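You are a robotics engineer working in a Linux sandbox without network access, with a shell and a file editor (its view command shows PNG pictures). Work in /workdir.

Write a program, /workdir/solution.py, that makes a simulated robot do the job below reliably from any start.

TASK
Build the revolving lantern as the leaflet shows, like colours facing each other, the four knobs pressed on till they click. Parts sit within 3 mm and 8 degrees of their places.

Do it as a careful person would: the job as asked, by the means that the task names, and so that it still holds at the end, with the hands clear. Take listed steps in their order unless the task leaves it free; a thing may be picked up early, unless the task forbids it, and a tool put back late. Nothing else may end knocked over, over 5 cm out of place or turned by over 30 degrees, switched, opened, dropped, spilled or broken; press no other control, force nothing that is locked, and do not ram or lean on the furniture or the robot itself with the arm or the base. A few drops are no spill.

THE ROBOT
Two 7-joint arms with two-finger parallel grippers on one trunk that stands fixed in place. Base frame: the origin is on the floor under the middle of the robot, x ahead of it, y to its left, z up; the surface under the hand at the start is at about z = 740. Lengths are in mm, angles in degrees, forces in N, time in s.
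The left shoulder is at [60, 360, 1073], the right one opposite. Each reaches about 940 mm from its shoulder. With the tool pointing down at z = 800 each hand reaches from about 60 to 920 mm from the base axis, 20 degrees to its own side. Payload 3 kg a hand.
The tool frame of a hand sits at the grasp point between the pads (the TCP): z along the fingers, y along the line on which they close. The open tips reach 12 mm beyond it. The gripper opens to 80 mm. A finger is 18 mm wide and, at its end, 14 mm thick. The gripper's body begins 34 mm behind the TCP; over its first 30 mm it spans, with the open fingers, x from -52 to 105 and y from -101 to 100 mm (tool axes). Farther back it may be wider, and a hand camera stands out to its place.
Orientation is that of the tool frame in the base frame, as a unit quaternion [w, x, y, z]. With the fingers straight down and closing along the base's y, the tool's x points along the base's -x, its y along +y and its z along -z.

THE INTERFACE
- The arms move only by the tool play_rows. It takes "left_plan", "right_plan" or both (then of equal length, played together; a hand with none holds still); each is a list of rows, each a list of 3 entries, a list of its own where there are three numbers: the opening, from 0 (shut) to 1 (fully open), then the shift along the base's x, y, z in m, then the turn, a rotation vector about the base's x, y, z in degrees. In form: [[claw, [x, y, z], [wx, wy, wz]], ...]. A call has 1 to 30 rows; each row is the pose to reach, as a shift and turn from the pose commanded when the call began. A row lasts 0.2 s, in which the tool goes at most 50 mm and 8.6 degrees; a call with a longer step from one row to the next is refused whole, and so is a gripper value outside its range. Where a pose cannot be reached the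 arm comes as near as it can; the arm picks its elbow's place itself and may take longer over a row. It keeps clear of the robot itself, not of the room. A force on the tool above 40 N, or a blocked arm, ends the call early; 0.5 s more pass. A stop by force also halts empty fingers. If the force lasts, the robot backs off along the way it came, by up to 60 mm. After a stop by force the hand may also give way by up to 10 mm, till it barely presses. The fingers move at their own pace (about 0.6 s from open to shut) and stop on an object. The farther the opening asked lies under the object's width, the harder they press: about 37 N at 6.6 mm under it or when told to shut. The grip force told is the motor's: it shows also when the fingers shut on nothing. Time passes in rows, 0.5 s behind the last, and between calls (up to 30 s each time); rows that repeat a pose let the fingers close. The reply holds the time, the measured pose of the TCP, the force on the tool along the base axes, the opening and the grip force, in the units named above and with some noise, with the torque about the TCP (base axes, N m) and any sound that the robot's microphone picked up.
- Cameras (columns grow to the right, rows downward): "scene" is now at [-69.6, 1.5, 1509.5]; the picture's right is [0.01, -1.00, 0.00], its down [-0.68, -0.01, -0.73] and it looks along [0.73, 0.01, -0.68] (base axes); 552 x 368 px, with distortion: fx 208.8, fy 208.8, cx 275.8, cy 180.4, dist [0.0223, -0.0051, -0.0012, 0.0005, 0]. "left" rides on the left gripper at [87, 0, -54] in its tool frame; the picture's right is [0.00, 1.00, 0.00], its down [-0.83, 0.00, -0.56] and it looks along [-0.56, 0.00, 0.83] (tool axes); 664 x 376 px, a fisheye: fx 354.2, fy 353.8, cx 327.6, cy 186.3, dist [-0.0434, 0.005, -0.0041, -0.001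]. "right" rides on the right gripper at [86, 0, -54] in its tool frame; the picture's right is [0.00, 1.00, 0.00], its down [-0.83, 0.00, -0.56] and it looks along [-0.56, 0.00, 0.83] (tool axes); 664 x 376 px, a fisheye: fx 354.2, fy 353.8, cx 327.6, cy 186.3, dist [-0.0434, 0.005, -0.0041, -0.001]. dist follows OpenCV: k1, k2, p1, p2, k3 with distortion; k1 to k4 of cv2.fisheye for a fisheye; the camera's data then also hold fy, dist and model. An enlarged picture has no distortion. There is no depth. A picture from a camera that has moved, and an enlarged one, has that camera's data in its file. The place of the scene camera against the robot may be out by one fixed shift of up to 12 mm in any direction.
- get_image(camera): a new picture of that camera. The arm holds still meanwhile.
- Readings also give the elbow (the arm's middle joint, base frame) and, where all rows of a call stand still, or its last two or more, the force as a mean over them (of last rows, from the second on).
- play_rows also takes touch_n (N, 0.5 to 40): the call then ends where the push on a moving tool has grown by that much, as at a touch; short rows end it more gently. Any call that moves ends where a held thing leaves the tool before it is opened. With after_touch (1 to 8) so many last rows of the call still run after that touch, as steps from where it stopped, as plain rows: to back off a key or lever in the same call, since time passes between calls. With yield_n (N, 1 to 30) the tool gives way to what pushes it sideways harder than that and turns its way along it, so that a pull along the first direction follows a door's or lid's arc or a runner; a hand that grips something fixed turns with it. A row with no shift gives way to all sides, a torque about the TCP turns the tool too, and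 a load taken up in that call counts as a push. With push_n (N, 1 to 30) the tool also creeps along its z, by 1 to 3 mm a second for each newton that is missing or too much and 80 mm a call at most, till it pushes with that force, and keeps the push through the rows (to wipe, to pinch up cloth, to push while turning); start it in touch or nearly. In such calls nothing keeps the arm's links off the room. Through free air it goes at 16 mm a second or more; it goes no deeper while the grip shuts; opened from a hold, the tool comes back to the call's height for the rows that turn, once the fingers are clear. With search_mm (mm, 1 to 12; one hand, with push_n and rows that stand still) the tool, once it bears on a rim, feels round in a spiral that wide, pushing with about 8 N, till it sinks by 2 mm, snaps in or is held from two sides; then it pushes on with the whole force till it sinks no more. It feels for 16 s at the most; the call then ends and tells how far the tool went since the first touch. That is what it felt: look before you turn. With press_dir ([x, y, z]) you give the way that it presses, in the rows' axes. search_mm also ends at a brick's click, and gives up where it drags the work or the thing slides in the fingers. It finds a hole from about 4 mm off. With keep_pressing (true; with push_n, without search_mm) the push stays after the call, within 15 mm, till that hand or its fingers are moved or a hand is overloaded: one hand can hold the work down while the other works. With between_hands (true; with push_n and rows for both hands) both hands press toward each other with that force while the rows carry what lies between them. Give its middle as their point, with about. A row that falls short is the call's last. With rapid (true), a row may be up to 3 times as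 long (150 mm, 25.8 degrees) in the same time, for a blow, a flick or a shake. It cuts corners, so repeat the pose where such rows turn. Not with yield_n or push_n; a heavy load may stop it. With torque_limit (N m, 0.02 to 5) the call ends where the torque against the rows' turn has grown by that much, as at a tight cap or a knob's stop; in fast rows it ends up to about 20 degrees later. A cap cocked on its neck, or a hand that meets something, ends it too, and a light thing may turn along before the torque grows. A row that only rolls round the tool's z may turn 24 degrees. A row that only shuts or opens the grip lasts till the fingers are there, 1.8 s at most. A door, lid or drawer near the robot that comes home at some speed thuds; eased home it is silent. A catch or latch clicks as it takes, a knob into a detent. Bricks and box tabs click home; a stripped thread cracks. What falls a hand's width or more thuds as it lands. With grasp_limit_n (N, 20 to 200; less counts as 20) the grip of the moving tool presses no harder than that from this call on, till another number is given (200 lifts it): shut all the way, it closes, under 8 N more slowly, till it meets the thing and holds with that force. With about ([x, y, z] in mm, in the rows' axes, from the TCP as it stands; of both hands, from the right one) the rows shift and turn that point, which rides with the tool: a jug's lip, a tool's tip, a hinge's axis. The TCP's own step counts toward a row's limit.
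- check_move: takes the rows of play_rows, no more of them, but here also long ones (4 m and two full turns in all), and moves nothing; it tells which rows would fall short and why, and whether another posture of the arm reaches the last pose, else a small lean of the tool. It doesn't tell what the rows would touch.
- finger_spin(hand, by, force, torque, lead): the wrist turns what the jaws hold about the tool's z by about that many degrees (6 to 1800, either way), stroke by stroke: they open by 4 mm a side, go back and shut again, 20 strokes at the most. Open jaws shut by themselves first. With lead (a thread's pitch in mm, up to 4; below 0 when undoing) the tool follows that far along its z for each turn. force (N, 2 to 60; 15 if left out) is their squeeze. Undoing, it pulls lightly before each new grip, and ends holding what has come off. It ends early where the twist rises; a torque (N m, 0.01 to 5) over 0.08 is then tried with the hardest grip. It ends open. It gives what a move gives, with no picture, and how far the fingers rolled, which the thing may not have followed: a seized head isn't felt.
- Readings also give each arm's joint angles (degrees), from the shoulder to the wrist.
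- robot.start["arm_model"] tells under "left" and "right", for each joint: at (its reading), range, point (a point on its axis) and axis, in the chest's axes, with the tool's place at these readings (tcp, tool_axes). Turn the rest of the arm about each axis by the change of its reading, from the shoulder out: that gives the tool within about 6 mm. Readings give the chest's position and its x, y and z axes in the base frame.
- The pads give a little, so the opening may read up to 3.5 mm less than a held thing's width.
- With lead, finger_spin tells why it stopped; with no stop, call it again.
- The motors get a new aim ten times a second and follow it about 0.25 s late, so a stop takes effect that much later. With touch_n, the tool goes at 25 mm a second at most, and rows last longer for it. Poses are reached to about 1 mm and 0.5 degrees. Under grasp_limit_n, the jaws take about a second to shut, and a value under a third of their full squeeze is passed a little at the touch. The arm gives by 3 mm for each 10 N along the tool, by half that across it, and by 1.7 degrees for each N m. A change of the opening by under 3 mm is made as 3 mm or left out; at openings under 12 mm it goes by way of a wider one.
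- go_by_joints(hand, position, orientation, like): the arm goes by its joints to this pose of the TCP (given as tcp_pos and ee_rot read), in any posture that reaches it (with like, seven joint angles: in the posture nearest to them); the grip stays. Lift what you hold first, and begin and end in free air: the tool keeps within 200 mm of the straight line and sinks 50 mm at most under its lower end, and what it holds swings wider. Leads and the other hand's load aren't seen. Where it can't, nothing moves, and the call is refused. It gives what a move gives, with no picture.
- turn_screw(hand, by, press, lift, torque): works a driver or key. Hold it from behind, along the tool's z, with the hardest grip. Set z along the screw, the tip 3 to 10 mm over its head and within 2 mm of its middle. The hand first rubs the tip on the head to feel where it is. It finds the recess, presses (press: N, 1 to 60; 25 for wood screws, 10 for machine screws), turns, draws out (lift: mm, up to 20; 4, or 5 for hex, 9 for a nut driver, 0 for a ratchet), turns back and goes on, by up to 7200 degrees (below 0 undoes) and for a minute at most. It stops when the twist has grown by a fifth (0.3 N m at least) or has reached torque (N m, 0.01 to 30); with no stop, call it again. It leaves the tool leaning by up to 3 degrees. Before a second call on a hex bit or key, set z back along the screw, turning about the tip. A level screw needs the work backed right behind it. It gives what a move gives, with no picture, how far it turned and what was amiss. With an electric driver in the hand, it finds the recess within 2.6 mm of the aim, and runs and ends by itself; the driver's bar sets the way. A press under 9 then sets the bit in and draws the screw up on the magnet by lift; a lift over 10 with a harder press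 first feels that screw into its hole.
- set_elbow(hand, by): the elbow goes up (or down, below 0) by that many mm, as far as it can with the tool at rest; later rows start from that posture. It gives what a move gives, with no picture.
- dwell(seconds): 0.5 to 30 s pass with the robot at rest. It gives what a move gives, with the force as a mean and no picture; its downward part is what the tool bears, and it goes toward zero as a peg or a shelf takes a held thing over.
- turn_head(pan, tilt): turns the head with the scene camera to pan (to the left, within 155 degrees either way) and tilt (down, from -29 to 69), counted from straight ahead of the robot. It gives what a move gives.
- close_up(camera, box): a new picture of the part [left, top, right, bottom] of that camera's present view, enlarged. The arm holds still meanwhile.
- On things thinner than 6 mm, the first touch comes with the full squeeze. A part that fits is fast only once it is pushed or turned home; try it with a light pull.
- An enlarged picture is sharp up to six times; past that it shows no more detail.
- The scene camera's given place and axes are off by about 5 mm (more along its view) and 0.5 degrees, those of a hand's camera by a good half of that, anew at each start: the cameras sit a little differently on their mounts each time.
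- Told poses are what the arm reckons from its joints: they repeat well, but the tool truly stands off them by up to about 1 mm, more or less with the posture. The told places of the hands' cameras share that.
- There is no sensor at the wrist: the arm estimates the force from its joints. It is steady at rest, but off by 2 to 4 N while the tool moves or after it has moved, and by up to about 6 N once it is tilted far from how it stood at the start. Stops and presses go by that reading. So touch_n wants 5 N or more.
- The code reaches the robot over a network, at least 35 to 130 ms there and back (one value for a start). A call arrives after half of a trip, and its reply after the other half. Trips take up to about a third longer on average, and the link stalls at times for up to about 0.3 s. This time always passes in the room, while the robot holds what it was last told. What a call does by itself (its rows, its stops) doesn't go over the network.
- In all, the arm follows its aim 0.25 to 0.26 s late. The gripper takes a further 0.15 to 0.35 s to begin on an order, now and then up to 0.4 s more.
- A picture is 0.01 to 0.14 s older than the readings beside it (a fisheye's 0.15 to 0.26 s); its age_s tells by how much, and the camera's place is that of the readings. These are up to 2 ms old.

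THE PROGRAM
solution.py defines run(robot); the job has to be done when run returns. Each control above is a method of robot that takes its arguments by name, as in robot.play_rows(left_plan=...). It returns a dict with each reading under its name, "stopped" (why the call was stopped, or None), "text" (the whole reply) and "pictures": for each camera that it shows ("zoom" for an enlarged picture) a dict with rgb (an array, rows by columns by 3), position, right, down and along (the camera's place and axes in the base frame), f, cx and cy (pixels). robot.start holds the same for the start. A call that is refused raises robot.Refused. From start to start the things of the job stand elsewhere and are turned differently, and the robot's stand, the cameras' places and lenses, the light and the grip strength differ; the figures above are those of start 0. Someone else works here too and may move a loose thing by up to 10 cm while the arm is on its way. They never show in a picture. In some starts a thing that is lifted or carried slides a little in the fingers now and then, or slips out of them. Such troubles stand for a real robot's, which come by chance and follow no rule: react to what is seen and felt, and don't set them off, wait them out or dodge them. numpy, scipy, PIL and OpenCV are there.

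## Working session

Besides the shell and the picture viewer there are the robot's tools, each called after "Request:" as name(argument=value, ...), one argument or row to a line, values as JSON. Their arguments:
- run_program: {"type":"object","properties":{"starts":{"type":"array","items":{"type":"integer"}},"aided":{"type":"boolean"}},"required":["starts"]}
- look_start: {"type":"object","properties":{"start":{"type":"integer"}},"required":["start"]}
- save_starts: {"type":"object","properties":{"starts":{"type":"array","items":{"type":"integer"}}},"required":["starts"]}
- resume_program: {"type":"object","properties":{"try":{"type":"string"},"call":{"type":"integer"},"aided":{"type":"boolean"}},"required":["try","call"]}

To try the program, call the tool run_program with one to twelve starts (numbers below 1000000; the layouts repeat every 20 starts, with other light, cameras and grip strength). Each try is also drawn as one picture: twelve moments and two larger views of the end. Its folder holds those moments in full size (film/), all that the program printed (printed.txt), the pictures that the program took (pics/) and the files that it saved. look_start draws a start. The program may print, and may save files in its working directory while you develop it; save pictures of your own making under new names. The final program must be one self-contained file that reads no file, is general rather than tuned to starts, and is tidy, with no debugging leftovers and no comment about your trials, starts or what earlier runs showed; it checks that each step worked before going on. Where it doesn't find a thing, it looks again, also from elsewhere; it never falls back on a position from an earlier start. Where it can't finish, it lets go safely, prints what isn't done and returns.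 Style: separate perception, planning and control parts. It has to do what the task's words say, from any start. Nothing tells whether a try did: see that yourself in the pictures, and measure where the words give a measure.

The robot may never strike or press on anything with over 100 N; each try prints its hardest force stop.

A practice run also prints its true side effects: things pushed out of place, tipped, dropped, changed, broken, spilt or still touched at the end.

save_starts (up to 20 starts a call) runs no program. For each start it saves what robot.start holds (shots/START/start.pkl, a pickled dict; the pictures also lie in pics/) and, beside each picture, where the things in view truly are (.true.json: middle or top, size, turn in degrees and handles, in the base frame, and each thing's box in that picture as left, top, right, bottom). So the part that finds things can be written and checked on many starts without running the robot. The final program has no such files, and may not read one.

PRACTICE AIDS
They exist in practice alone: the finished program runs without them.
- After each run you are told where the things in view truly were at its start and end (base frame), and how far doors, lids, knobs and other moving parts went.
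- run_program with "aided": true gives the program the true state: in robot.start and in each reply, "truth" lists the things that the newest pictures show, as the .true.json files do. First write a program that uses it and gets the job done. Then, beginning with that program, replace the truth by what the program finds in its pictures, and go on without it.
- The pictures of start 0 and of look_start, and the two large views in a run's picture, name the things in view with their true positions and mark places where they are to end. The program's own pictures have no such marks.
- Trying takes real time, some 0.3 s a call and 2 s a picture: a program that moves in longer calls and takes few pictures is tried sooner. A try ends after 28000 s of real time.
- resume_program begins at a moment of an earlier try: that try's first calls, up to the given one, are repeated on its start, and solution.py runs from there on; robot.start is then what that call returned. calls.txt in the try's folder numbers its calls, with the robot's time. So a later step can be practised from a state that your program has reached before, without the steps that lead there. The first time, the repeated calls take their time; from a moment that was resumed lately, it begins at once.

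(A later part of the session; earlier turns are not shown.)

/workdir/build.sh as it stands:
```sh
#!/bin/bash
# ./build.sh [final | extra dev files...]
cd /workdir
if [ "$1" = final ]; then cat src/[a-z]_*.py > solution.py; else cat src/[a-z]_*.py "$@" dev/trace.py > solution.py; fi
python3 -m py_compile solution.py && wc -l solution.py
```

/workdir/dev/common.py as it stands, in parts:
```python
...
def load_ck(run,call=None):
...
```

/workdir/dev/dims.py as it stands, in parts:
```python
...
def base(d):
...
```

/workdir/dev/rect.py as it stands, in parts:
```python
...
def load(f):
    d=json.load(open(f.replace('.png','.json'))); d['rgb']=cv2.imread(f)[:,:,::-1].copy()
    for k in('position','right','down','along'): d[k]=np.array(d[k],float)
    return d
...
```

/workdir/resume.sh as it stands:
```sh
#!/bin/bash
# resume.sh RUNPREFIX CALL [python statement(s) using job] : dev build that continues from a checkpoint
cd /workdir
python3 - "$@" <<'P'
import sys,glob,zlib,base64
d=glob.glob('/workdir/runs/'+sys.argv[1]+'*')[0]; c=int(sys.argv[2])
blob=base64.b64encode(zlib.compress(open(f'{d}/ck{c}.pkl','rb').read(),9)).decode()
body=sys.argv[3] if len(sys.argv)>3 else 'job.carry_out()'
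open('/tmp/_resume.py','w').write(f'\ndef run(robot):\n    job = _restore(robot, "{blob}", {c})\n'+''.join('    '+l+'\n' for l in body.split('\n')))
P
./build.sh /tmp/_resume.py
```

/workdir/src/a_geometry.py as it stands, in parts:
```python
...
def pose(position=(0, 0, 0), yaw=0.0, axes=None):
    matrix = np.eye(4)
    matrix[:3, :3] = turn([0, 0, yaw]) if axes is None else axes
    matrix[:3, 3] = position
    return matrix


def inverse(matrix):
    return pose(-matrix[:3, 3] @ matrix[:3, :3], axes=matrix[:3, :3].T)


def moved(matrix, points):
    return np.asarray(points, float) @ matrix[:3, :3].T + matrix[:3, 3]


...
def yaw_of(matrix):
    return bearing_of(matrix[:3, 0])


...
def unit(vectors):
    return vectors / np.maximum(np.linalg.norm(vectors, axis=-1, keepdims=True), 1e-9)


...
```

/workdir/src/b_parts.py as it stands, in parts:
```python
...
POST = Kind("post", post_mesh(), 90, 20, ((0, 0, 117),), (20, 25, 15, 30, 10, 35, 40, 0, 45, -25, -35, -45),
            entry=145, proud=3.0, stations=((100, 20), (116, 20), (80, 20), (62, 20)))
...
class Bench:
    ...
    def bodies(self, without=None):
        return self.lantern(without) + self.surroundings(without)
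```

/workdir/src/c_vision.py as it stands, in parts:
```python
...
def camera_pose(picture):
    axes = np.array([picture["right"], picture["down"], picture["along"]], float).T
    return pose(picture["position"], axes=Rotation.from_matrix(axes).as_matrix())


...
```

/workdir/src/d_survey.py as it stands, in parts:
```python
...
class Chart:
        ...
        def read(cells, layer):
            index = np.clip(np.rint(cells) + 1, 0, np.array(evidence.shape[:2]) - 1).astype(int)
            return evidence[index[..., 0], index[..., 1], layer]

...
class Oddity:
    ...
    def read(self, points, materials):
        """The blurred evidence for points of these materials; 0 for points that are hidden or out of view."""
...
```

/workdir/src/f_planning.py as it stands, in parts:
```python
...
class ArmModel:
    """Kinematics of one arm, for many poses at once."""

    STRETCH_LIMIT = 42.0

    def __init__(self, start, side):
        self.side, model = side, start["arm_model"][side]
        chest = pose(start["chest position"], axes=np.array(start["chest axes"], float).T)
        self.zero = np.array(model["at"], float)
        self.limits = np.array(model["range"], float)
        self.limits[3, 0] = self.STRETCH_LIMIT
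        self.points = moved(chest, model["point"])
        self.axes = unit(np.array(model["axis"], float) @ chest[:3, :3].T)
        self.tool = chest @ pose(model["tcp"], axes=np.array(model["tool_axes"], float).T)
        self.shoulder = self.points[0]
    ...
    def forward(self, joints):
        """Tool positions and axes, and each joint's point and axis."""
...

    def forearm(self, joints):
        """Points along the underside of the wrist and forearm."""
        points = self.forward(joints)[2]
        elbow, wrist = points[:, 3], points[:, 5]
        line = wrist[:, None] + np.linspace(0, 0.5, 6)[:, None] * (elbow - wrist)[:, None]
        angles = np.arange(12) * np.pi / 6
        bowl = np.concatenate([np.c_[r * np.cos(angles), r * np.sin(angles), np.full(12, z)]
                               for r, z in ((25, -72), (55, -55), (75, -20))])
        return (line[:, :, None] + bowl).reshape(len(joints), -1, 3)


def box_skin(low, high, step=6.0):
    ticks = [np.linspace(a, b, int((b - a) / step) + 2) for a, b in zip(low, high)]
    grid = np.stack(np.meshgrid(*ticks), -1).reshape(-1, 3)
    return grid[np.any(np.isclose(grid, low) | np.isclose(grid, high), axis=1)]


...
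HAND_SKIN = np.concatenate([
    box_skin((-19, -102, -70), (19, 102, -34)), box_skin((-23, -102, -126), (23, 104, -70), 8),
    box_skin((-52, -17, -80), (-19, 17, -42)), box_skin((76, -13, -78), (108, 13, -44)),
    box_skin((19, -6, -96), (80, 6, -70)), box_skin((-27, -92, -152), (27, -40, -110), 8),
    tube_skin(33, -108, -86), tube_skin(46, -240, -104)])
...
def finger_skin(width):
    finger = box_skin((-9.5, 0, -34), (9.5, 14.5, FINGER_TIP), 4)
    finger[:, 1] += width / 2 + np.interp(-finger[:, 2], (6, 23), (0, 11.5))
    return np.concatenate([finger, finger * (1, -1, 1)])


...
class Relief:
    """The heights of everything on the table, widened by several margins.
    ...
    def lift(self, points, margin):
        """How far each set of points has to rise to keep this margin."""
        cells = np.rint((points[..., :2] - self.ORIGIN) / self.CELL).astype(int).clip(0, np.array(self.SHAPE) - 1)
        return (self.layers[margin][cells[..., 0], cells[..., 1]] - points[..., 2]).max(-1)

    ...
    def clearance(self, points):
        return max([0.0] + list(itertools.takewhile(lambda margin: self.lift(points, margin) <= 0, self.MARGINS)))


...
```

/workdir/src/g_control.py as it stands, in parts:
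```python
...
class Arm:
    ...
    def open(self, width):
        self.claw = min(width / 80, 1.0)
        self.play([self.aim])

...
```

```bash
cat /tmp/bash_jobs.1000/c402a9001b0b/std*
```

```text
real	17m57.835s
user	33m46.133s
sys	0m38.373s
L {'stand': (58, '1s'), 'rescue': (42, '8s'), 'drag': (0, '0s'), 'NONE': (0, '0s')}
   
S {'stand': (7, '2s'), 'rescue': (79, '23s'), 'drag': (0, '0s'), 'NONE': (14, '3s')}
   5:152/12(942,244,84) 6:55/39(883,29,135) 8:150/15(923,256,93) 14:38/55(873,126,-102) 18:121/40(909,124,-95) 20:9/83(770,132,-5) 24:14/66(814,134,-178) 50:4/75(758,103,-10) 51:2/59(857,12,20) 52:14/32(840,115,6) 55:159/2(917,225,-143) 59:69/5(793,181,-10) 61:37/5(770,231,-108) 63:16/35(878,93,-178)
P {'stand': (73, '3s'), 'rescue': (24, '21s'), 'drag': (0, '0s'), 'NONE': (3, '5s')}
   34:25/18(880,125,174) 68:22/78(819,139,-9) 77:66/27(898,73,115)
K {'stand': (34, '1s'), 'rescue': (42, '26s'), 'drag': (0, '0s'), 'NONE': (24, '1s')}
   3:12/244(604,44,34) 7:4/196(667,119,-73) 18:6/212(607,110,171) 27:2/80(672,-97,-89) 30:6/112(723,129,-140) 32:3/189(656,137,-113) 34:5/64(675,134,3) 36:7/181(604,-75,-114) 38:9/80(585,30,158) 40:4/214(609,153,-111) 47:61/16(545,-79,-12) 50:12/167(678,127,145) 51:7/113(614,28,-77) 54:11/66(602,-20,-27) 55:2/130(667,124,177) 61:16/116(605,93,69) 63:4/86(610,60,72) 77:7/67(603,23,135) 86:7/163(610,-83,123) 90:4/208(580,-28,-177) 91:1/199(587,-25,-59) 93:14/127(670,155,-121) 94:7/83(559,34,-46) 95:1/116(746,72,148)
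```

```bash
cd /workdir && export OMP_NUM_THREADS=1 && cat > /tmp/k.py <<'E'
exec(open('/workdir/dev/common.py').read())
j=load_ck('024_start6',256); b=j.bench; m=j.models[0]
pos,axes,pts,dirs=m.forward(np.array([[16,59,0,79,22,25,-44.]]))
T=pose(pos[0],axes=axes[0]); print(T, pts[0])
part=[p for p in b.loose if p.kind is POST and p.fallen][0]
rel=Relief(b.bodies(part))
T[:3,3]=(806.3,146.6,764.4)
for name,P in (('hand',moved(T,HAND_SKIN)),('fing',moved(T,finger_skin(43))),('fore',m.forearm(np.array([[16,59,0,79,22,25,-44.]]))[0])):
    print(name,rel.clearance(P))
P=moved(T,HAND_SKIN)
for t in b.built:
    if t.kind is POST:
        a=(b.base.at@t.at)[:3,3]; top=np.r_[a[:2],907]; d=np.linalg.norm(P-top,axis=1); print(a,d.min(),moved(inverse(T),top))
print(b.fixtures[2].at[:3,3],yaw_of(b.fixtures[2].at))
E
python3 /tmp/k.py; cat runs/02[0-4]*/log.txt | grep -o "> ([^)]*).*q([^)]*)" | awk '{n=split($0,a,"q\\("); split(a[2],q," "); if (q[6]+0<25) print}' | cut -c1-110 | sort -u | awk 'NR%8==1' | head -20
```

```text
[[ -0.7    0.66   0.26 805.85]
 [  0.62   0.75  -0.24 142.83]
 [ -0.35  -0.01  -0.94 763.26]
 [  0.     0.     0.     1.  ]] [[  60.14  359.88 1073.2 ]
 [  60.14  359.88 1073.2 ]
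 [ 320.48  285.09 1235.93]
 [ 361.32  273.4  1165.26]
 [ 667.27  185.58  935.08]
 [ 667.27  185.58  935.08]
 [ 779.98  166.75  856.85]]
hand 6.0
fing 9.0
fore 12.0
[795.1  73.5 762. ] 60.62298214393777 [ -87.59  -63.29 -118.86]
[774.82 -54.91 762.  ] 147.8104937360096 [-152.67 -172.91  -93.42]
[666.69  93.77 762.  ] 41.619806360637426 [  15.19 -133.16 -157.02]
[976.99  46.76 740.  ] -1.660300434151769
> (477.9 164.8 930.7) w32.9 F(-0 1 -1) || q(33 -4 -16 153 -68 5 74)
> (522.0 241.0 979.5) w79.9 F(2 -1 2) || q(41 -12 -26 153 35 16 -64)
> (527.1 157.3 797.4) w32.9 F(0 2 0) || q(-6 28 22 132 -119 13 119)
> (532.7 224.7 980.2) w80.1 F(1 -0 -1) || q(18 -8 -0 149 46 19 -70)
> (536.1 266.1 978.8) w79.9 F(1 1 -0) || q(13 -9 -0 150 46 19 -71)
> (539.7 220.7 767.8) w15.8 F(3 -1 0) || q(11 27 4 135 -6 18 6)
> (540.0 220.0 788.6) w26.7 F(2 -1 -1) || q(10 24 5 136 -6 20 5)
> (540.3 119.5 757.3) w16.0 F(1 -1 -1) STOP || q(26 32 0 128 0 20 -4)
> (541.5 199.3 857.0) w20.0 F(-0 0 -2) || q(17 14 -4 144 -49 5 61)
> (548.7 221.2 980.0) w80.1 F(-1 -1 -2) || q(35 -6 -18 147 41 18 -67)
> (556.8 49.4 788.0) w16.1 F(1 -3 -1) || q(32 32 0 125 -2 13 4)
> (557.4 211.6 813.5) w46.2 F(0 -0 -1) || q(24 22 -6 136 7 19 -3)
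> (559.1 140.0 788.2) w27.0 F(-0 0 -1) || q(25 29 -1 127 1 24 -7)
> (559.9 140.3 758.2) w16.1 F(-1 0 1) || q(16 33 7 126 -10 22 1)
> (560.1 140.3 758.4) w15.8 F(-0 -1 2) STOP || q(10 34 12 125 -18 22 51)
> (560.4 139.2 757.5) w15.8 F(1 1 2) STOP || q(25 33 -1 126 1 21 -7)
> (561.1 218.7 978.3) w80.0 F(-0 -1 1) || q(7 -3 10 144 45 20 -70)
> (566.3 106.1 757.7) w15.6 F(1 -2 0) || q(16 36 9 121 -14 24 6)
> (570.1 158.1 814.2) w45.9 F(0 0 1) || q(21 25 0 130 -1 22 8)
> (574.0 266.9 979.4) w80.0 F(-2 -1 -1) || q(4 -3 7 144 44 19 -69)
```

```bash
cd /workdir && export OMP_NUM_THREADS=1 && cat > /tmp/k.py <<'E'
exec(open('/workdir/dev/common.py').read())
j=load_ck('024_start6',256); m=j.models[0]
print(m.forward(np.array([[16,59,0,79,22,25,-44.]]))[3][0][5])
B=[(0,0,58),(40,0,55),(78,0,52),(80,60,45),(75,120,42),(55,180,50),(15,230,62)]
ims=[]
for s in (0,3):
    st=pickle.load(open(f'shots/{s}/start.pkl','rb')); p=st['pictures']['scene']; im=cv2.resize(np.asarray(p['rgb'])[:,:,2::-1].astype(np.uint8),None,fx=2,fy=2)
    C=camera_pose(p)
    for side in('left','right'):
        m=ArmModel(st,side); _,_,pts,dirs=m.forward(np.array([st[side+'_joint angles']],float)); w=pts[0,5]; a=dirs[0,5]; back=unit(pts[0,3]-w); back=dirs[0,4]*np.sign(dirs[0,4]@back)
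        for l,bk,r in B:
            c=moved(inverse(C),w+l*a+bk*back); uv=cv2.projectPoints(c[None],np.zeros(3),np.zeros(3),np.array([[p['f'],0,p['cx']],[0,p['f'],p['cy']],[0,0,1.]]),np.array(p['dist'],float))[0][0,0]
            cv2.circle(im,tuple(np.rint(uv*2).astype(int)),int(2*r*p['f']/c[2]),(0,0,255),1)
    ims.append(im[:420])
cv2.imwrite('/tmp/m.png',np.vstack(ims))
E
python3 /tmp/k.py
```

```text
[-0.01  0.97 -0.25]
```

View /tmp/m.png

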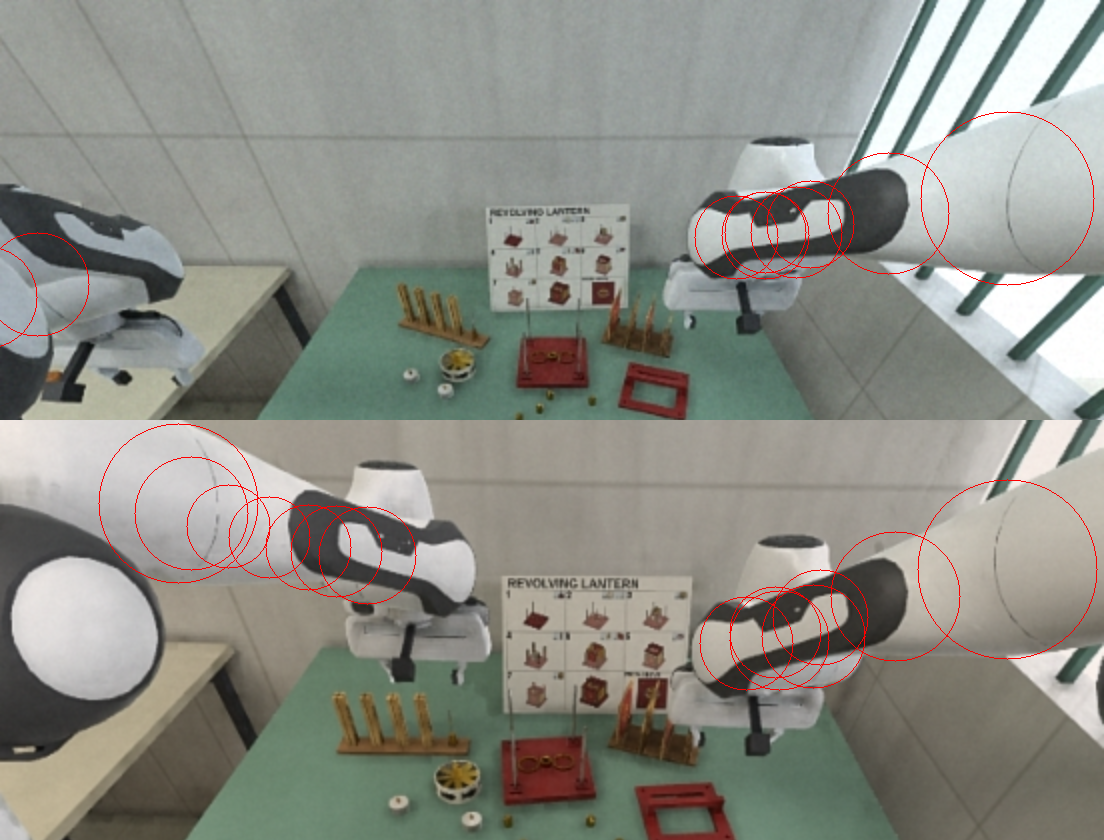

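```bash
cd /workdir
python3 - <<'E'
import re
def sub(f,a,b,n=1):
    t=open(f).read(); assert t.count(a)>=1,(f,a); open(f,'w').write(t.replace(a,b) if n==0 else t.replace(a,b,n))
f='/workdir/src/f_planning.py'
t=open(f).read()
i=t.index('    def forearm(self, joints):'); k=t.index('def box_skin')
t=t[:i]+'''    def forearm(self, joints):
        """Points along the underside of the wrist and forearm."""
        _, _, points, directions = self.forward(joints)
        wrist = points[:, 5]
        inward, back = -np.sign(self.shoulder[1]) * directions[:, 5], unit(points[:, 3] - wrist)
        angles = np.arange(16) * np.pi / 8
        bowl = np.concatenate([np.c_[r * np.cos(angles), r * np.sin(angles), np.full(16, -np.sqrt(1 - r * r))]
                               for r in (0.2, 0.5, 0.8, 1.0)])
        return np.concatenate([(wrist + aside * inward + behind * back)[:, None] + radius * bowl
                               for aside, behind, radius in self.FOREARM_BALLS], axis=1)


'''+t[k:]
t=t.replace('''    STRETCH_LIMIT = 42.0
''','''    STRETCH_LIMIT = 42.0
    # Balls that fill the forearm: how far inward of the wrist and back from it each lies, and its radius.
    FOREARM_BALLS = ((0, 0, 60), (40, 0, 56), (78, 0, 53), (78, 60, 46), (72, 120, 44), (50, 175, 52), (10, 230, 64))
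''')
open(f,'w').write(t)
E
export OMP_NUM_THREADS=1; python3 /dev/stdin <<'E'
exec(open('/workdir/dev/common.py').read())
j=load_ck('024_start6',256); b=j.bench; m=j.models[0]
part=[p for p in b.loose if p.kind is POST and p.fallen][0]
rel=Relief(b.bodies(part)); print(rel.lift(m.forearm(np.array([[16,59,0,79,22,25,-44.]]))[0],1.5))
E
```

```text
-15.945017334243857
```

```bash
cd /workdir && python3 - <<'E'
f='/workdir/src/f_planning.py'
t=open(f).read()
t=t.replace('''        angles = np.arange(16) * np.pi / 8
        bowl = np.concatenate([np.c_[r * np.cos(angles), r * np.sin(angles), np.full(16, -np.sqrt(1 - r * r))]
                               for r in (0.2, 0.5, 0.8, 1.0)])
''','''        radii, angles = np.sqrt(np.linspace(0, 1, 160)), np.arange(160) * np.pi * (3 - np.sqrt(5))
        bowl = np.c_[radii * np.cos(angles), radii * np.sin(angles), -np.sqrt(1 - radii ** 2)]
''')
t=t.replace("((0, 0, 60), (40, 0, 56), (78, 0, 53), (78, 60, 46), (72, 120, 44), (50, 175, 52), (10, 230, 64))","((0, 0, 64), (40, 0, 60), (78, 0, 58), (78, 60, 50), (72, 120, 48), (50, 175, 56), (10, 230, 68))")
open(f,'w').write(t)
E
export OMP_NUM_THREADS=1; python3 /dev/stdin <<'E'
exec(open('/workdir/dev/common.py').read())
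j=load_ck('024_start6',256); b=j.bench; m=j.models[0]
part=[p for p in b.loose if p.kind is POST and p.fallen][0]
rel=Relief(b.bodies(part)); print([rel.lift(m.forearm(np.array([[16,59,0,79,22,25,-44.]]))[0],g) for g in (1.5,3,6)])
E
./resume.sh 024_start6 304 '
arm=job.arms["left"]; b=job.bench; sc=job.scout
part=[p for p in b.loose if p.kind is POST and p.fallen][0]
rel=sc.relief(without=part); top=moved(part.at,POST.mesh.centre)+10*UP
best=None
for pitch in (0,12,25,-12,-25):
  for yaw in (88,-92):
    tool=lengthwise(pose(top,axes=tool_axes(yaw,pitch)),-12)
    tool=raised(tool,top[2]-moved(tool,finger_skin(0))[:,2].min())
    st=best_stance(arm.model,rel,[part.at],inverse(part.at)@tool,0,100); log(pitch,yaw,st.ease)
    if best is None or st.ease>best.ease: best=st
arm.withdraw(sc.relief()); arm.claw=0.0
arm.travel(sc.relief(),arm.aloft(sc.relief(),best.tool))
arm.descend(raised(best.tool,6))
arm.sink(best.tool[2,3],-5,3,[(8,-6)])
arm.play(paced([arm.aim,shifted(arm.aim,(-10,60,0))],6),push_n=6,press_dir=[0,0,-1])
arm.rise(30)
sc.hunt(part)
'
```

```text
[np.float64(8.322190484735529), np.float64(9.072190484735529), np.float64(13.009865866287782)]
2607 solution.py
```

Request:
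resume_program(
  try="024_start6",
  call=304,
)

```text
start 6: the program ran to its end; ended at 653 s after 21 calls; force stops 0; side effects: none; picture: runs/026_start6/film.png
truly, at the start (base frame, mm): lantern base middle [721.0, 20.0, 824.0], turned -99.0 degrees; lantern post middle [846.0, 456.0, 814.0], turned -84.0 degrees; lantern panel middle [815.0, -183.0, 808.0], turned 19.0 degrees; lantern post middle [852.0, 402.0, 814.0], turned -84.0 degrees; lantern panel middle [832.0, -232.0, 808.0], turned 19.0 degrees; lantern post middle [857.0, 349.0, 814.0], turned -84.0 degrees; lantern panel middle [846.0, -274.0, 808.0], turned 19.0 degrees; lantern post middle [863.0, 295.0, 814.0], turned -84.0 degrees; lantern panel middle [863.0, -322.0, 808.0], turned 19.0 degrees; tea light middle [601.0, 255.0, 757.0], turned -101.0 degrees; tea light middle [640.0, 379.0, 757.0], turned -63.0 degrees; lantern spindle middle [869.0, 241.0, 798.0], turned -84.0 degrees; shadow wheel middle [745.0, 264.0, 771.0], turned -105.0 degrees; lantern top middle [632.0, -233.0, 762.0], turned -102.0 degrees; lantern knob middle [681.0, 155.0, 751.0], turned -76.0 degrees; lantern knob middle [603.0, 182.0, 751.0], turned -69.0 degrees
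truly, at the end (base frame, mm): lantern base middle [721.0, 20.0, 824.0], turned -99.0 degrees; lantern post middle [667.0, 94.0, 824.0], turned -99.0 degrees; lantern panel middle [815.0, -183.0, 808.0], turned 19.0 degrees; lantern post middle [790.0, 128.0, 750.0], turned -92.0 degrees; lantern panel middle [832.0, -232.0, 808.0], turned 19.0 degrees; lantern post middle [775.0, -55.0, 824.0], turned -99.0 degrees; lantern panel middle [846.0, -274.0, 808.0], turned 19.0 degrees; lantern post middle [795.0, 74.0, 824.0], turned -98.0 degrees; lantern panel middle [863.0, -322.0, 808.0], turned 19.0 degrees; tea light middle [716.0, -15.0, 779.0], turned 160.0 degrees; tea light middle [727.0, 55.0, 779.0], turned 19.0 degrees; lantern spindle middle [721.0, 20.0, 808.0], turned -144.0 degrees; shadow wheel middle [721.0, 20.0, 838.0], turned -40.0 degrees; lantern top middle [632.0, -233.0, 762.0], turned -102.0 degrees; lantern knob middle [681.0, 155.0, 751.0], turned -76.0 degrees; lantern knob middle [603.0, 182.0, 751.0], turned -69.0 degrees
calls 21 cpu 9 wall 37
```

```bash
cd /workdir && cut -c1-170 runs/026_start6/log.txt
```

```text
0 88 -0.3266611149427489
0 -92 -0.3347674564858225
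12 88 -0.3266296752799505
12 -92 0.3081211806091016
25 88 -9.0
25 -92 0.9510109037544237
-12 88 -0.3266926091805301
-12 -92 -0.33479889614862085
-25 88 -0.3267251894687093
-25 -92 -9.0
#305 L n15 c0.00 (35.6 35.7 3.0) > (778.3 120.7 931.0) w0.0 F(0 0 1) || q(12 38 6 88 14 39 -49) t609
#306 L n8 c0.00 (13.4 13.9 0.2) > (791.2 135.9 930.6) w0.0 F(-0 -0 -0) || q(0 47 18 74 14 57 -88) t611
#307 L n3 c0.00 (0.0 -0.2 0.0) > (791.1 134.7 930.5) w0.0 F(-1 -0 0) || q(0 47 18 74 14 57 -88) t612
#308 L n8 c0.00 (0.0 0.0 -149.8) touch=7.0 > (791.7 135.6 780.6) w0.0 F(0 -0 -0) || q(1 62 18 70 13 46 -92) t619
#309 L n8 c0.00 (0.0 0.0 -10.7) touch=7.0 > (792.0 135.8 775.1) w0.0 F(1 -0 0) STOP || q(1 63 18 70 13 46 -92) t621
#310 L n12 c0.00 (-10.0 60.0 0.0) push_=6 > (782.0 192.3 755.2) w0.0 F(0 -6 6) || q(-4 61 18 76 14 44 -98) t624
#311 L n5 c0.00 (0.0 0.0 30.0) > (781.6 195.2 781.5) w0.0 F(-2 0 -0) || q(-5 58 18 78 14 45 -97) t626
hunt post[853.1 128.1 750.0|178.1 t90.0]
 views_round left 420 200 post[853.1 128.1 750.0|178.1 t90.0]
  #312 L n1 c0.54 (0.0 0.0 0.0) > (781.6 195.2 781.4) w42.8 F(-2 1 -1) || q(-5 58 18 78 14 45 -97) t627
  #313 L n10 c0.54 (0.0 0.0 149.5) > (781.2 195.3 930.9) w42.8 F(0 -0 0) || q(-7 43 20 81 14 56 -92) t630
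  #314 L n7 c1.00 (37.0 78.3 106.2) > (818.0 273.3 1037.0) w79.7 F(-0 -0 0) || q(1 43 8 60 -1 75 -69) t632
  #316 L n12 c1.00 (-83.1 -110.1 11.9) > (735.0 163.6 1049.9) w79.7 F(1 1 0) || q(16 29 -0 81 0 70 -0) t635
  #318 L n9 c1.00 (-23.9 -82.5 -12.1) > (711.5 80.4 1036.9) w79.7 F(-1 1 1) || q(27 28 -4 85 -2 63 43) t638
 F1 HUNT post [11, 13, 15] merit 1.37 [727.6 129.0 750.5|-66.0 t90.0] z (1.00 -0.03 0.00) mid (789.6 127.4 750.5)
 views_round left 273.5924523823386 93.59245238233859 post[727.6 129.0 750.5|-66.0 t90.0]
  #320 L n17 c1.00 (65.0 110.8 -109.3) > (776.6 191.7 927.4) w79.7 F(1 -0 0) || q(3 42 12 80 -4 58 -63) t647
  #322 L n12 c1.00 (-34.1 -48.3 5.1) > (742.8 143.7 933.2) w79.7 F(1 1 1) || q(18 38 -1 84 1 58 -0) t650
  #324 L n12 c1.00 (-1.9 -59.5 -5.2) > (740.3 83.9 928.0) w79.7 F(0 0 -0) || q(32 41 -12 81 4 57 63) t653
 F2 HUNT post [17, 19, 21] merit 1.45 [727.4 129.1 750.5|161.9 t90.0] z (1.00 -0.03 0) mid (789.4 127.5 750.5)
cpu 9 wall 37
```

```bash
cd /workdir && ./resume.sh 024_start6 304 '
arm=job.arms["left"]; b=job.bench; sc=job.scout
part=[p for p in b.loose if p.kind is POST and p.fallen][0]
for pitch,yaw,shift in ((25,-92,(-5,40,0)),(0,-92,(-30,0,0)),(15,-92,(-10,25,0))):
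    top=moved(part.at,POST.mesh.centre)+10*UP
    tool=pose(top,axes=tool_axes(yaw,pitch))@pose((9*np.sign(pitch),0,-12))
    log("low",moved(tool,finger_skin(0))[:,2].min(), best_stance(arm.model,sc.relief(without=part),[part.at],inverse(part.at)@tool,0,100).ease)
    arm.withdraw(sc.relief()); arm.claw=0.0
    arm.travel(sc.relief(),arm.aloft(sc.relief(),tool))
    arm.descend(raised(tool,6))
    arm.sink(tool[2,3],-5,3,[(8,-6)])
    arm.play(paced([arm.aim,shifted(arm.aim,shift)],6),push_n=6,press_dir=[0,0,-1])
    arm.rise(30)
    sc.hunt(part)
'
```

```text
2603 solution.py
```

Request:
resume_program(
  try="024_start6",
  call=304,
)

```text
start 6: the program ran to its end; ended at 667 s after 26 calls; force stops 0; side effects: none; picture: runs/027_start6/film.png
truly, at the start (base frame, mm): lantern base middle [721.0, 20.0, 824.0], turned -99.0 degrees; lantern post middle [846.0, 456.0, 814.0], turned -84.0 degrees; lantern panel middle [815.0, -183.0, 808.0], turned 19.0 degrees; lantern post middle [852.0, 402.0, 814.0], turned -84.0 degrees; lantern panel middle [832.0, -232.0, 808.0], turned 19.0 degrees; lantern post middle [857.0, 349.0, 814.0], turned -84.0 degrees; lantern panel middle [846.0, -274.0, 808.0], turned 19.0 degrees; lantern post middle [863.0, 295.0, 814.0], turned -84.0 degrees; lantern panel middle [863.0, -322.0, 808.0], turned 19.0 degrees; tea light middle [601.0, 255.0, 757.0], turned -101.0 degrees; tea light middle [640.0, 379.0, 757.0], turned -63.0 degrees; lantern spindle middle [869.0, 241.0, 798.0], turned -84.0 degrees; shadow wheel middle [745.0, 264.0, 771.0], turned -105.0 degrees; lantern top middle [632.0, -233.0, 762.0], turned -102.0 degrees; lantern knob middle [681.0, 155.0, 751.0], turned -76.0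 degrees; lantern knob middle [603.0, 182.0, 751.0], turned -69.0 degrees
truly, at the end (base frame, mm): lantern base middle [721.0, 20.0, 824.0], turned -99.0 degrees; lantern post middle [667.0, 94.0, 824.0], turned -99.0 degrees; lantern panel middle [815.0, -183.0, 808.0], turned 19.0 degrees; lantern post middle [793.0, 129.0, 750.0], turned -58.0 degrees; lantern panel middle [832.0, -232.0, 808.0], turned 19.0 degrees; lantern post middle [775.0, -55.0, 824.0], turned -99.0 degrees; lantern panel middle [846.0, -274.0, 808.0], turned 19.0 degrees; lantern post middle [795.0, 74.0, 824.0], turned -98.0 degrees; lantern panel middle [863.0, -322.0, 808.0], turned 19.0 degrees; tea light middle [716.0, -15.0, 779.0], turned 160.0 degrees; tea light middle [727.0, 55.0, 779.0], turned 19.0 degrees; lantern spindle middle [721.0, 20.0, 808.0], turned -144.0 degrees; shadow wheel middle [721.0, 20.0, 838.0], turned -40.0 degrees; lantern top middle [632.0, -233.0, 762.0], turned -102.0 degrees; lantern knob middle [681.0, 155.0, 751.0], turned -76.0 degrees; lantern knob middle [603.0, 182.0, 751.0], turned -69.0 degrees
EXC Setback('the left hand met something on its way down')
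calls 26 cpu 9 wall 47
```

```bash
cd /workdir && sed 's/ *||.*//' runs/027_start6/log.txt | grep -v "c1.00\|views_round" | cut -c1-150
```

```text
low 752.1815621577971 0.9511144226477692
#305 L n15 c0.00 (35.8 41.6 3.0) > (777.9 128.0 931.2) w0.0 F(0 1 0)
#306 L n8 c0.00 (13.6 15.7 0.1) > (791.5 143.2 931.3) w0.0 F(-0 -0 0)
#307 L n3 c0.00 (0.0 0.0 0.0) > (791.5 143.1 931.3) w0.0 F(-0 -0 0)
#308 L n8 c0.00 (0.0 0.0 -158.0) touch=7.0 > (791.6 143.2 772.7) w0.0 F(0 -1 -0)
#309 L n8 c0.00 (0.0 0.0 -10.6) touch=7.0 > (791.9 143.6 772.2) w0.0 F(0 -0 -0) STOP
#310 L n8 c0.00 (-5.0 40.0 0.0) push_=6 > (787.1 182.3 755.1) w0.0 F(0 -2 1)
#311 L n5 c0.00 (0.0 0.0 30.0) > (786.8 183.2 784.5) w0.0 F(-0 1 -1)
hunt post[853.1 128.1 750.0|178.1 t90.0]
  #312 L n1 c0.54 (0.0 0.0 0.0) > (786.8 183.1 784.4) w42.8 F(-0 1 -0)
  #313 L n10 c0.54 (0.0 0.0 146.2) > (786.3 182.9 930.2) w42.8 F(-0 0 -1)
 F1 HUNT post [11, 13, 15] merit 1.34 [853.7 126.1 750.5|-98.3 t90.0] z (-1.00 0.03 0.00) mid (791.8 128.0 750.5)
 F2 HUNT post [17, 19, 21] merit 1.46 [729.8 130.4 750.4|46.7 t90.0] z (1.00 -0.03 0.00) mid (791.8 128.5 750.4)
low 760.0 -0.33478589216262333
#326 L n15 c0.00 (35.4 31.9 0.5) > (778.0 116.7 927.8) w0.0 F(-0 1 1)
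#327 L n8 c0.00 (13.6 12.0 -0.1) > (791.6 128.6 928.3) w0.0 F(0 0 1)
#328 L n3 c0.00 (0.1 0 0.0) > (791.6 128.6 928.4) w0.0 F(0 0 1)
#329 L n8 c0.00 (0.0 0.0 -150.2) touch=7.0 > (792.3 129.5 861.1) w0.0 F(0 2 1) STOP
#330 L n4 c0.00 (0.0 0.0 20.0) > (791.9 128.5 881.0) w0.0 F(-1 0 1)
Traceback (most recent call last):
  File "solution.py", line 2601, in run
    try: _run(_Robot(robot))
         ~~~~^^^^^^^^^^^^^^^
  File "solution.py", line 2483, in run
    arm.descend(raised(tool,6))
    ~~~~~~~~~~~^^^^^^^^^^^^^^^^
  File "solution.py", line 1905, in descend
    raise Setback(f"the {self.side} hand met something on its way down")
<run_path>.Setback: the left hand met something on its way down

cpu 9 wall 47
```

```bash
cd /workdir && ./resume.sh 024_start6 304 '
arm=job.arms["left"]; b=job.bench; sc=job.scout
part=[p for p in b.loose if p.kind is POST and p.fallen][0]
for pitch,yaw,shift in ((25,-92,(-5,40,0)),(15,-92,(-30,0,0)),(0,-92,(-10,25,0))):
    top=moved(part.at,POST.mesh.centre)+10*UP
    tool=pose(top,axes=tool_axes(yaw,pitch))@pose((-9*np.sign(pitch),0,-12))
    e=best_stance(arm.model,sc.relief(without=part),[part.at],inverse(part.at)@tool,0,100).ease
    log("low",moved(tool,finger_skin(0))[:,2].min(), e)
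    if e<0: continue
    arm.withdraw(sc.relief()); arm.claw=0.0
    arm.travel(sc.relief(),arm.aloft(sc.relief(),tool))
    arm.descend(raised(tool,6))
    arm.sink(tool[2,3],-5,3,[(8,-6)])
    arm.play(paced([arm.aim,shifted(arm.aim,shift)],6),push_n=6,press_dir=[0,0,-1])
    arm.rise(30)
    sc.hunt(part)
'
```

```text
2605 solution.py
```

Request:
resume_program(
  try="024_start6",
  call=304,
)

```text
start 6: the program ran to its end; ended at 758 s after 66 calls; force stops 0; side effects: none; picture: runs/028_start6/film.png
truly, at the start (base frame, mm): lantern base middle [721.0, 20.0, 824.0], turned -99.0 degrees; lantern post middle [846.0, 456.0, 814.0], turned -84.0 degrees; lantern panel middle [815.0, -183.0, 808.0], turned 19.0 degrees; lantern post middle [852.0, 402.0, 814.0], turned -84.0 degrees; lantern panel middle [832.0, -232.0, 808.0], turned 19.0 degrees; lantern post middle [857.0, 349.0, 814.0], turned -84.0 degrees; lantern panel middle [846.0, -274.0, 808.0], turned 19.0 degrees; lantern post middle [863.0, 295.0, 814.0], turned -84.0 degrees; lantern panel middle [863.0, -322.0, 808.0], turned 19.0 degrees; tea light middle [601.0, 255.0, 757.0], turned -101.0 degrees; tea light middle [640.0, 379.0, 757.0], turned -63.0 degrees; lantern spindle middle [869.0, 241.0, 798.0], turned -84.0 degrees; shadow wheel middle [745.0, 264.0, 771.0], turned -105.0 degrees; lantern top middle [632.0, -233.0, 762.0], turned -102.0 degrees; lantern knob middle [681.0, 155.0, 751.0], turned -76.0 degrees; lantern knob middle [603.0, 182.0, 751.0], turned -69.0 degrees
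truly, at the end (base frame, mm): lantern base middle [721.0, 20.0, 824.0], turned -99.0 degrees; lantern post middle [667.0, 94.0, 824.0], turned -99.0 degrees; lantern panel middle [815.0, -183.0, 808.0], turned 19.0 degrees; lantern post middle [749.0, 193.0, 750.0], turned 27.0 degrees; lantern panel middle [832.0, -232.0, 808.0], turned 19.0 degrees; lantern post middle [775.0, -55.0, 824.0], turned -99.0 degrees; lantern panel middle [846.0, -274.0, 808.0], turned 19.0 degrees; lantern post middle [795.0, 74.0, 824.0], turned -98.0 degrees; lantern panel middle [863.0, -322.0, 808.0], turned 19.0 degrees; tea light middle [716.0, -15.0, 779.0], turned 160.0 degrees; tea light middle [727.0, 55.0, 779.0], turned 19.0 degrees; lantern spindle middle [721.0, 20.0, 808.0], turned -144.0 degrees; shadow wheel middle [721.0, 20.0, 838.0], turned -40.0 degrees; lantern top middle [632.0, -233.0, 762.0], turned -102.0 degrees; lantern knob middle [681.0, 155.0, 751.0], turned -76.0 degrees; lantern knob middle [603.0, 182.0, 751.0], turned -69.0 degrees
calls 66 cpu 25 wall 118
```

```bash
cd /workdir && sed 's/ *||.*//' runs/028_start6/log.txt | grep -v "c1.00\|views_round" | cut -c1-150
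```

```text
low 759.7886908691297 0.9509079576206971
#305 L n15 c0.00 (35.4 29.8 3.0) > (777.7 115.5 930.6) w0.0 F(0 1 1)
#306 L n8 c0.00 (13.4 11.4 0.3) > (791.3 126.9 931.1) w0.0 F(-0 -0 0)
#307 L n3 c0.00 (-0.1 0.0 0.0) > (791.2 127.0 931.2) w0.0 F(-0 -0 0)
#308 L n8 c0.00 (0.0 0.0 -150.3) touch=7.0 > (791.2 127.3 781.0) w0.0 F(0 -0 -0)
#309 L n8 c0.00 (0.0 0.0 -11.3) touch=7.0 > (791.8 127.6 774.1) w0.0 F(-0 1 2) STOP
#310 L n8 c0.00 (-5.0 40.0 0.0) push_=6 > (786.5 166.3 773.2) w0.0 F(-0 -2 4)
#311 L n5 c0.00 (0.0 0.0 30.0) > (785.9 166.9 799.9) w0.0 F(-0 -1 -0)
hunt post[853.1 128.1 750.0|178.1 t90.0]
  #312 L n1 c0.54 (0.0 0.0 0.0) > (785.9 166.9 799.8) w42.8 F(-0 -1 0)
  #313 L n9 c0.54 (0.0 0.0 131.1) > (785.9 166.5 930.7) w42.8 F(-0 -0 -1)
 F1 HUNT post [11, 13, 15] merit 1.45 [724.8 169.6 750.4|12.3 t90.0] z (1.00 -0.04 0.00) mid (786.8 167.2 750.4)
 F2 HUNT post [17, 19, 21] merit 1.48 [724.9 169.9 750.5|-44.0 t90.0] z (1.00 -0.04 0.00) mid (786.9 167.4 750.5)
low 759.8705904774488 0.9513317540192209
#326 L n14 c0.00 (8.6 4.3 -5.7) > (782.7 159.4 932.3) w0.0 F(-0 0 0)
#327 L n9 c0.00 (4.1 2.2 -2.6) > (786.9 162.0 930.4) w0.0 F(0 -0 0)
#328 L n3 c0.00 (-0.1 0 0.0) > (786.9 162.0 930.5) w0.0 F(0 -0 0)
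#329 L n8 c0.00 (0.0 0.0 -150.3) touch=7.0 > (786.1 161.7 779.3) w0.0 F(-0 -0 0)
#330 L n7 c0.00 (0.0 0.0 -10.4) touch=7.0 > (787.4 161.8 774.0) w0.0 F(-0 1 6)
#331 L n6 c0.00 (-30.0 0.0 0.0) push_=6 > (757.8 162.1 773.8) w0.0 F(1 1 5)
#332 L n5 c0.00 (0.0 0.0 30.0) > (756.5 162.2 800.8) w0.0 F(-0 -0 0)
hunt post[724.9 169.9 750.0|-2.3 t90.0]
  #333 L n1 c0.54 (0.0 0.0 0.0) > (756.5 162.2 800.7) w42.8 F(-1 -0 0)
  #334 L n9 c0.54 (0.0 0.0 129.3) > (756.9 162.2 930.0) w42.8 F(-0 0 -0)
 F3 HUNT post [32, 34, 36] merit 1.41 [696.0 169.1 749.8|-72.6 t90.0] z (1.00 -0.04 0.00) mid (758.0 166.6 749.8)
 F4 HUNT post [39, 41, 43] merit 1.41 [820.0 164.7 750.1|-69.7 t90.0] z (-1.00 0.04 0) mid (758.0 167.2 750.1)
low 760.0 0.9512983523580211
#348 L n15 c0.00 (34.2 33.2 1.3) > (744.8 155.1 928.0) w0.0 F(-0 2 1)
#349 L n8 c0.00 (13.1 12.5 -0.2) > (758.1 167.6 928.1) w0.0 F(0 1 2)
#350 L n3 c0.00 (0 -0.1 0.0) > (758.2 167.6 928.1) w0.0 F(0 1 1)
#351 L n8 c0.00 (0.0 0.0 -150.1) touch=7.0 > (758.3 166.8 778.2) w0.0 F(-0 0 1)
#352 L n8 c0.00 (0.0 0.0 -11.2) touch=7.0 > (759.0 166.5 772.5) w0.0 F(0 1 1) STOP
#353 L n6 c0.00 (-10.0 25.0 0.0) push_=6 > (749.7 190.8 772.4) w0.0 F(1 -1 5)
#354 L n5 c0.00 (0.0 0.0 30.0) > (747.9 192.1 799.2) w0.0 F(-0 0 1)
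hunt post[696.1 169.6 750.0|-2.3 t90.0]
  #355 L n1 c0.54 (0.0 0.0 0.0) > (747.9 192.1 799.0) w43.2 F(-0 0 1)
  #356 L n9 c0.54 (0.0 0.0 128.9) > (747.8 191.8 927.6) w43.2 F(0 1 0)
 F5 HUNT post [54, 56, 58] merit 1.40 [686.1 194.4 749.7|54.0 t90.0] z (1.00 -0.04 0.00) mid (748.0 191.9 749.7)
  #365 L set_elbow hand=left by=300 > (730.8 254.8 926.7) w80.1 F(0 -0 1)
 F6 HUNT post [62, 64, 66] merit 1.46 [809.1 189.7 750.3|-67.4 t90.0] z (-1.00 0.04 0) mid (747.2 192.3 750.3)
cpu 25 wall 118
```

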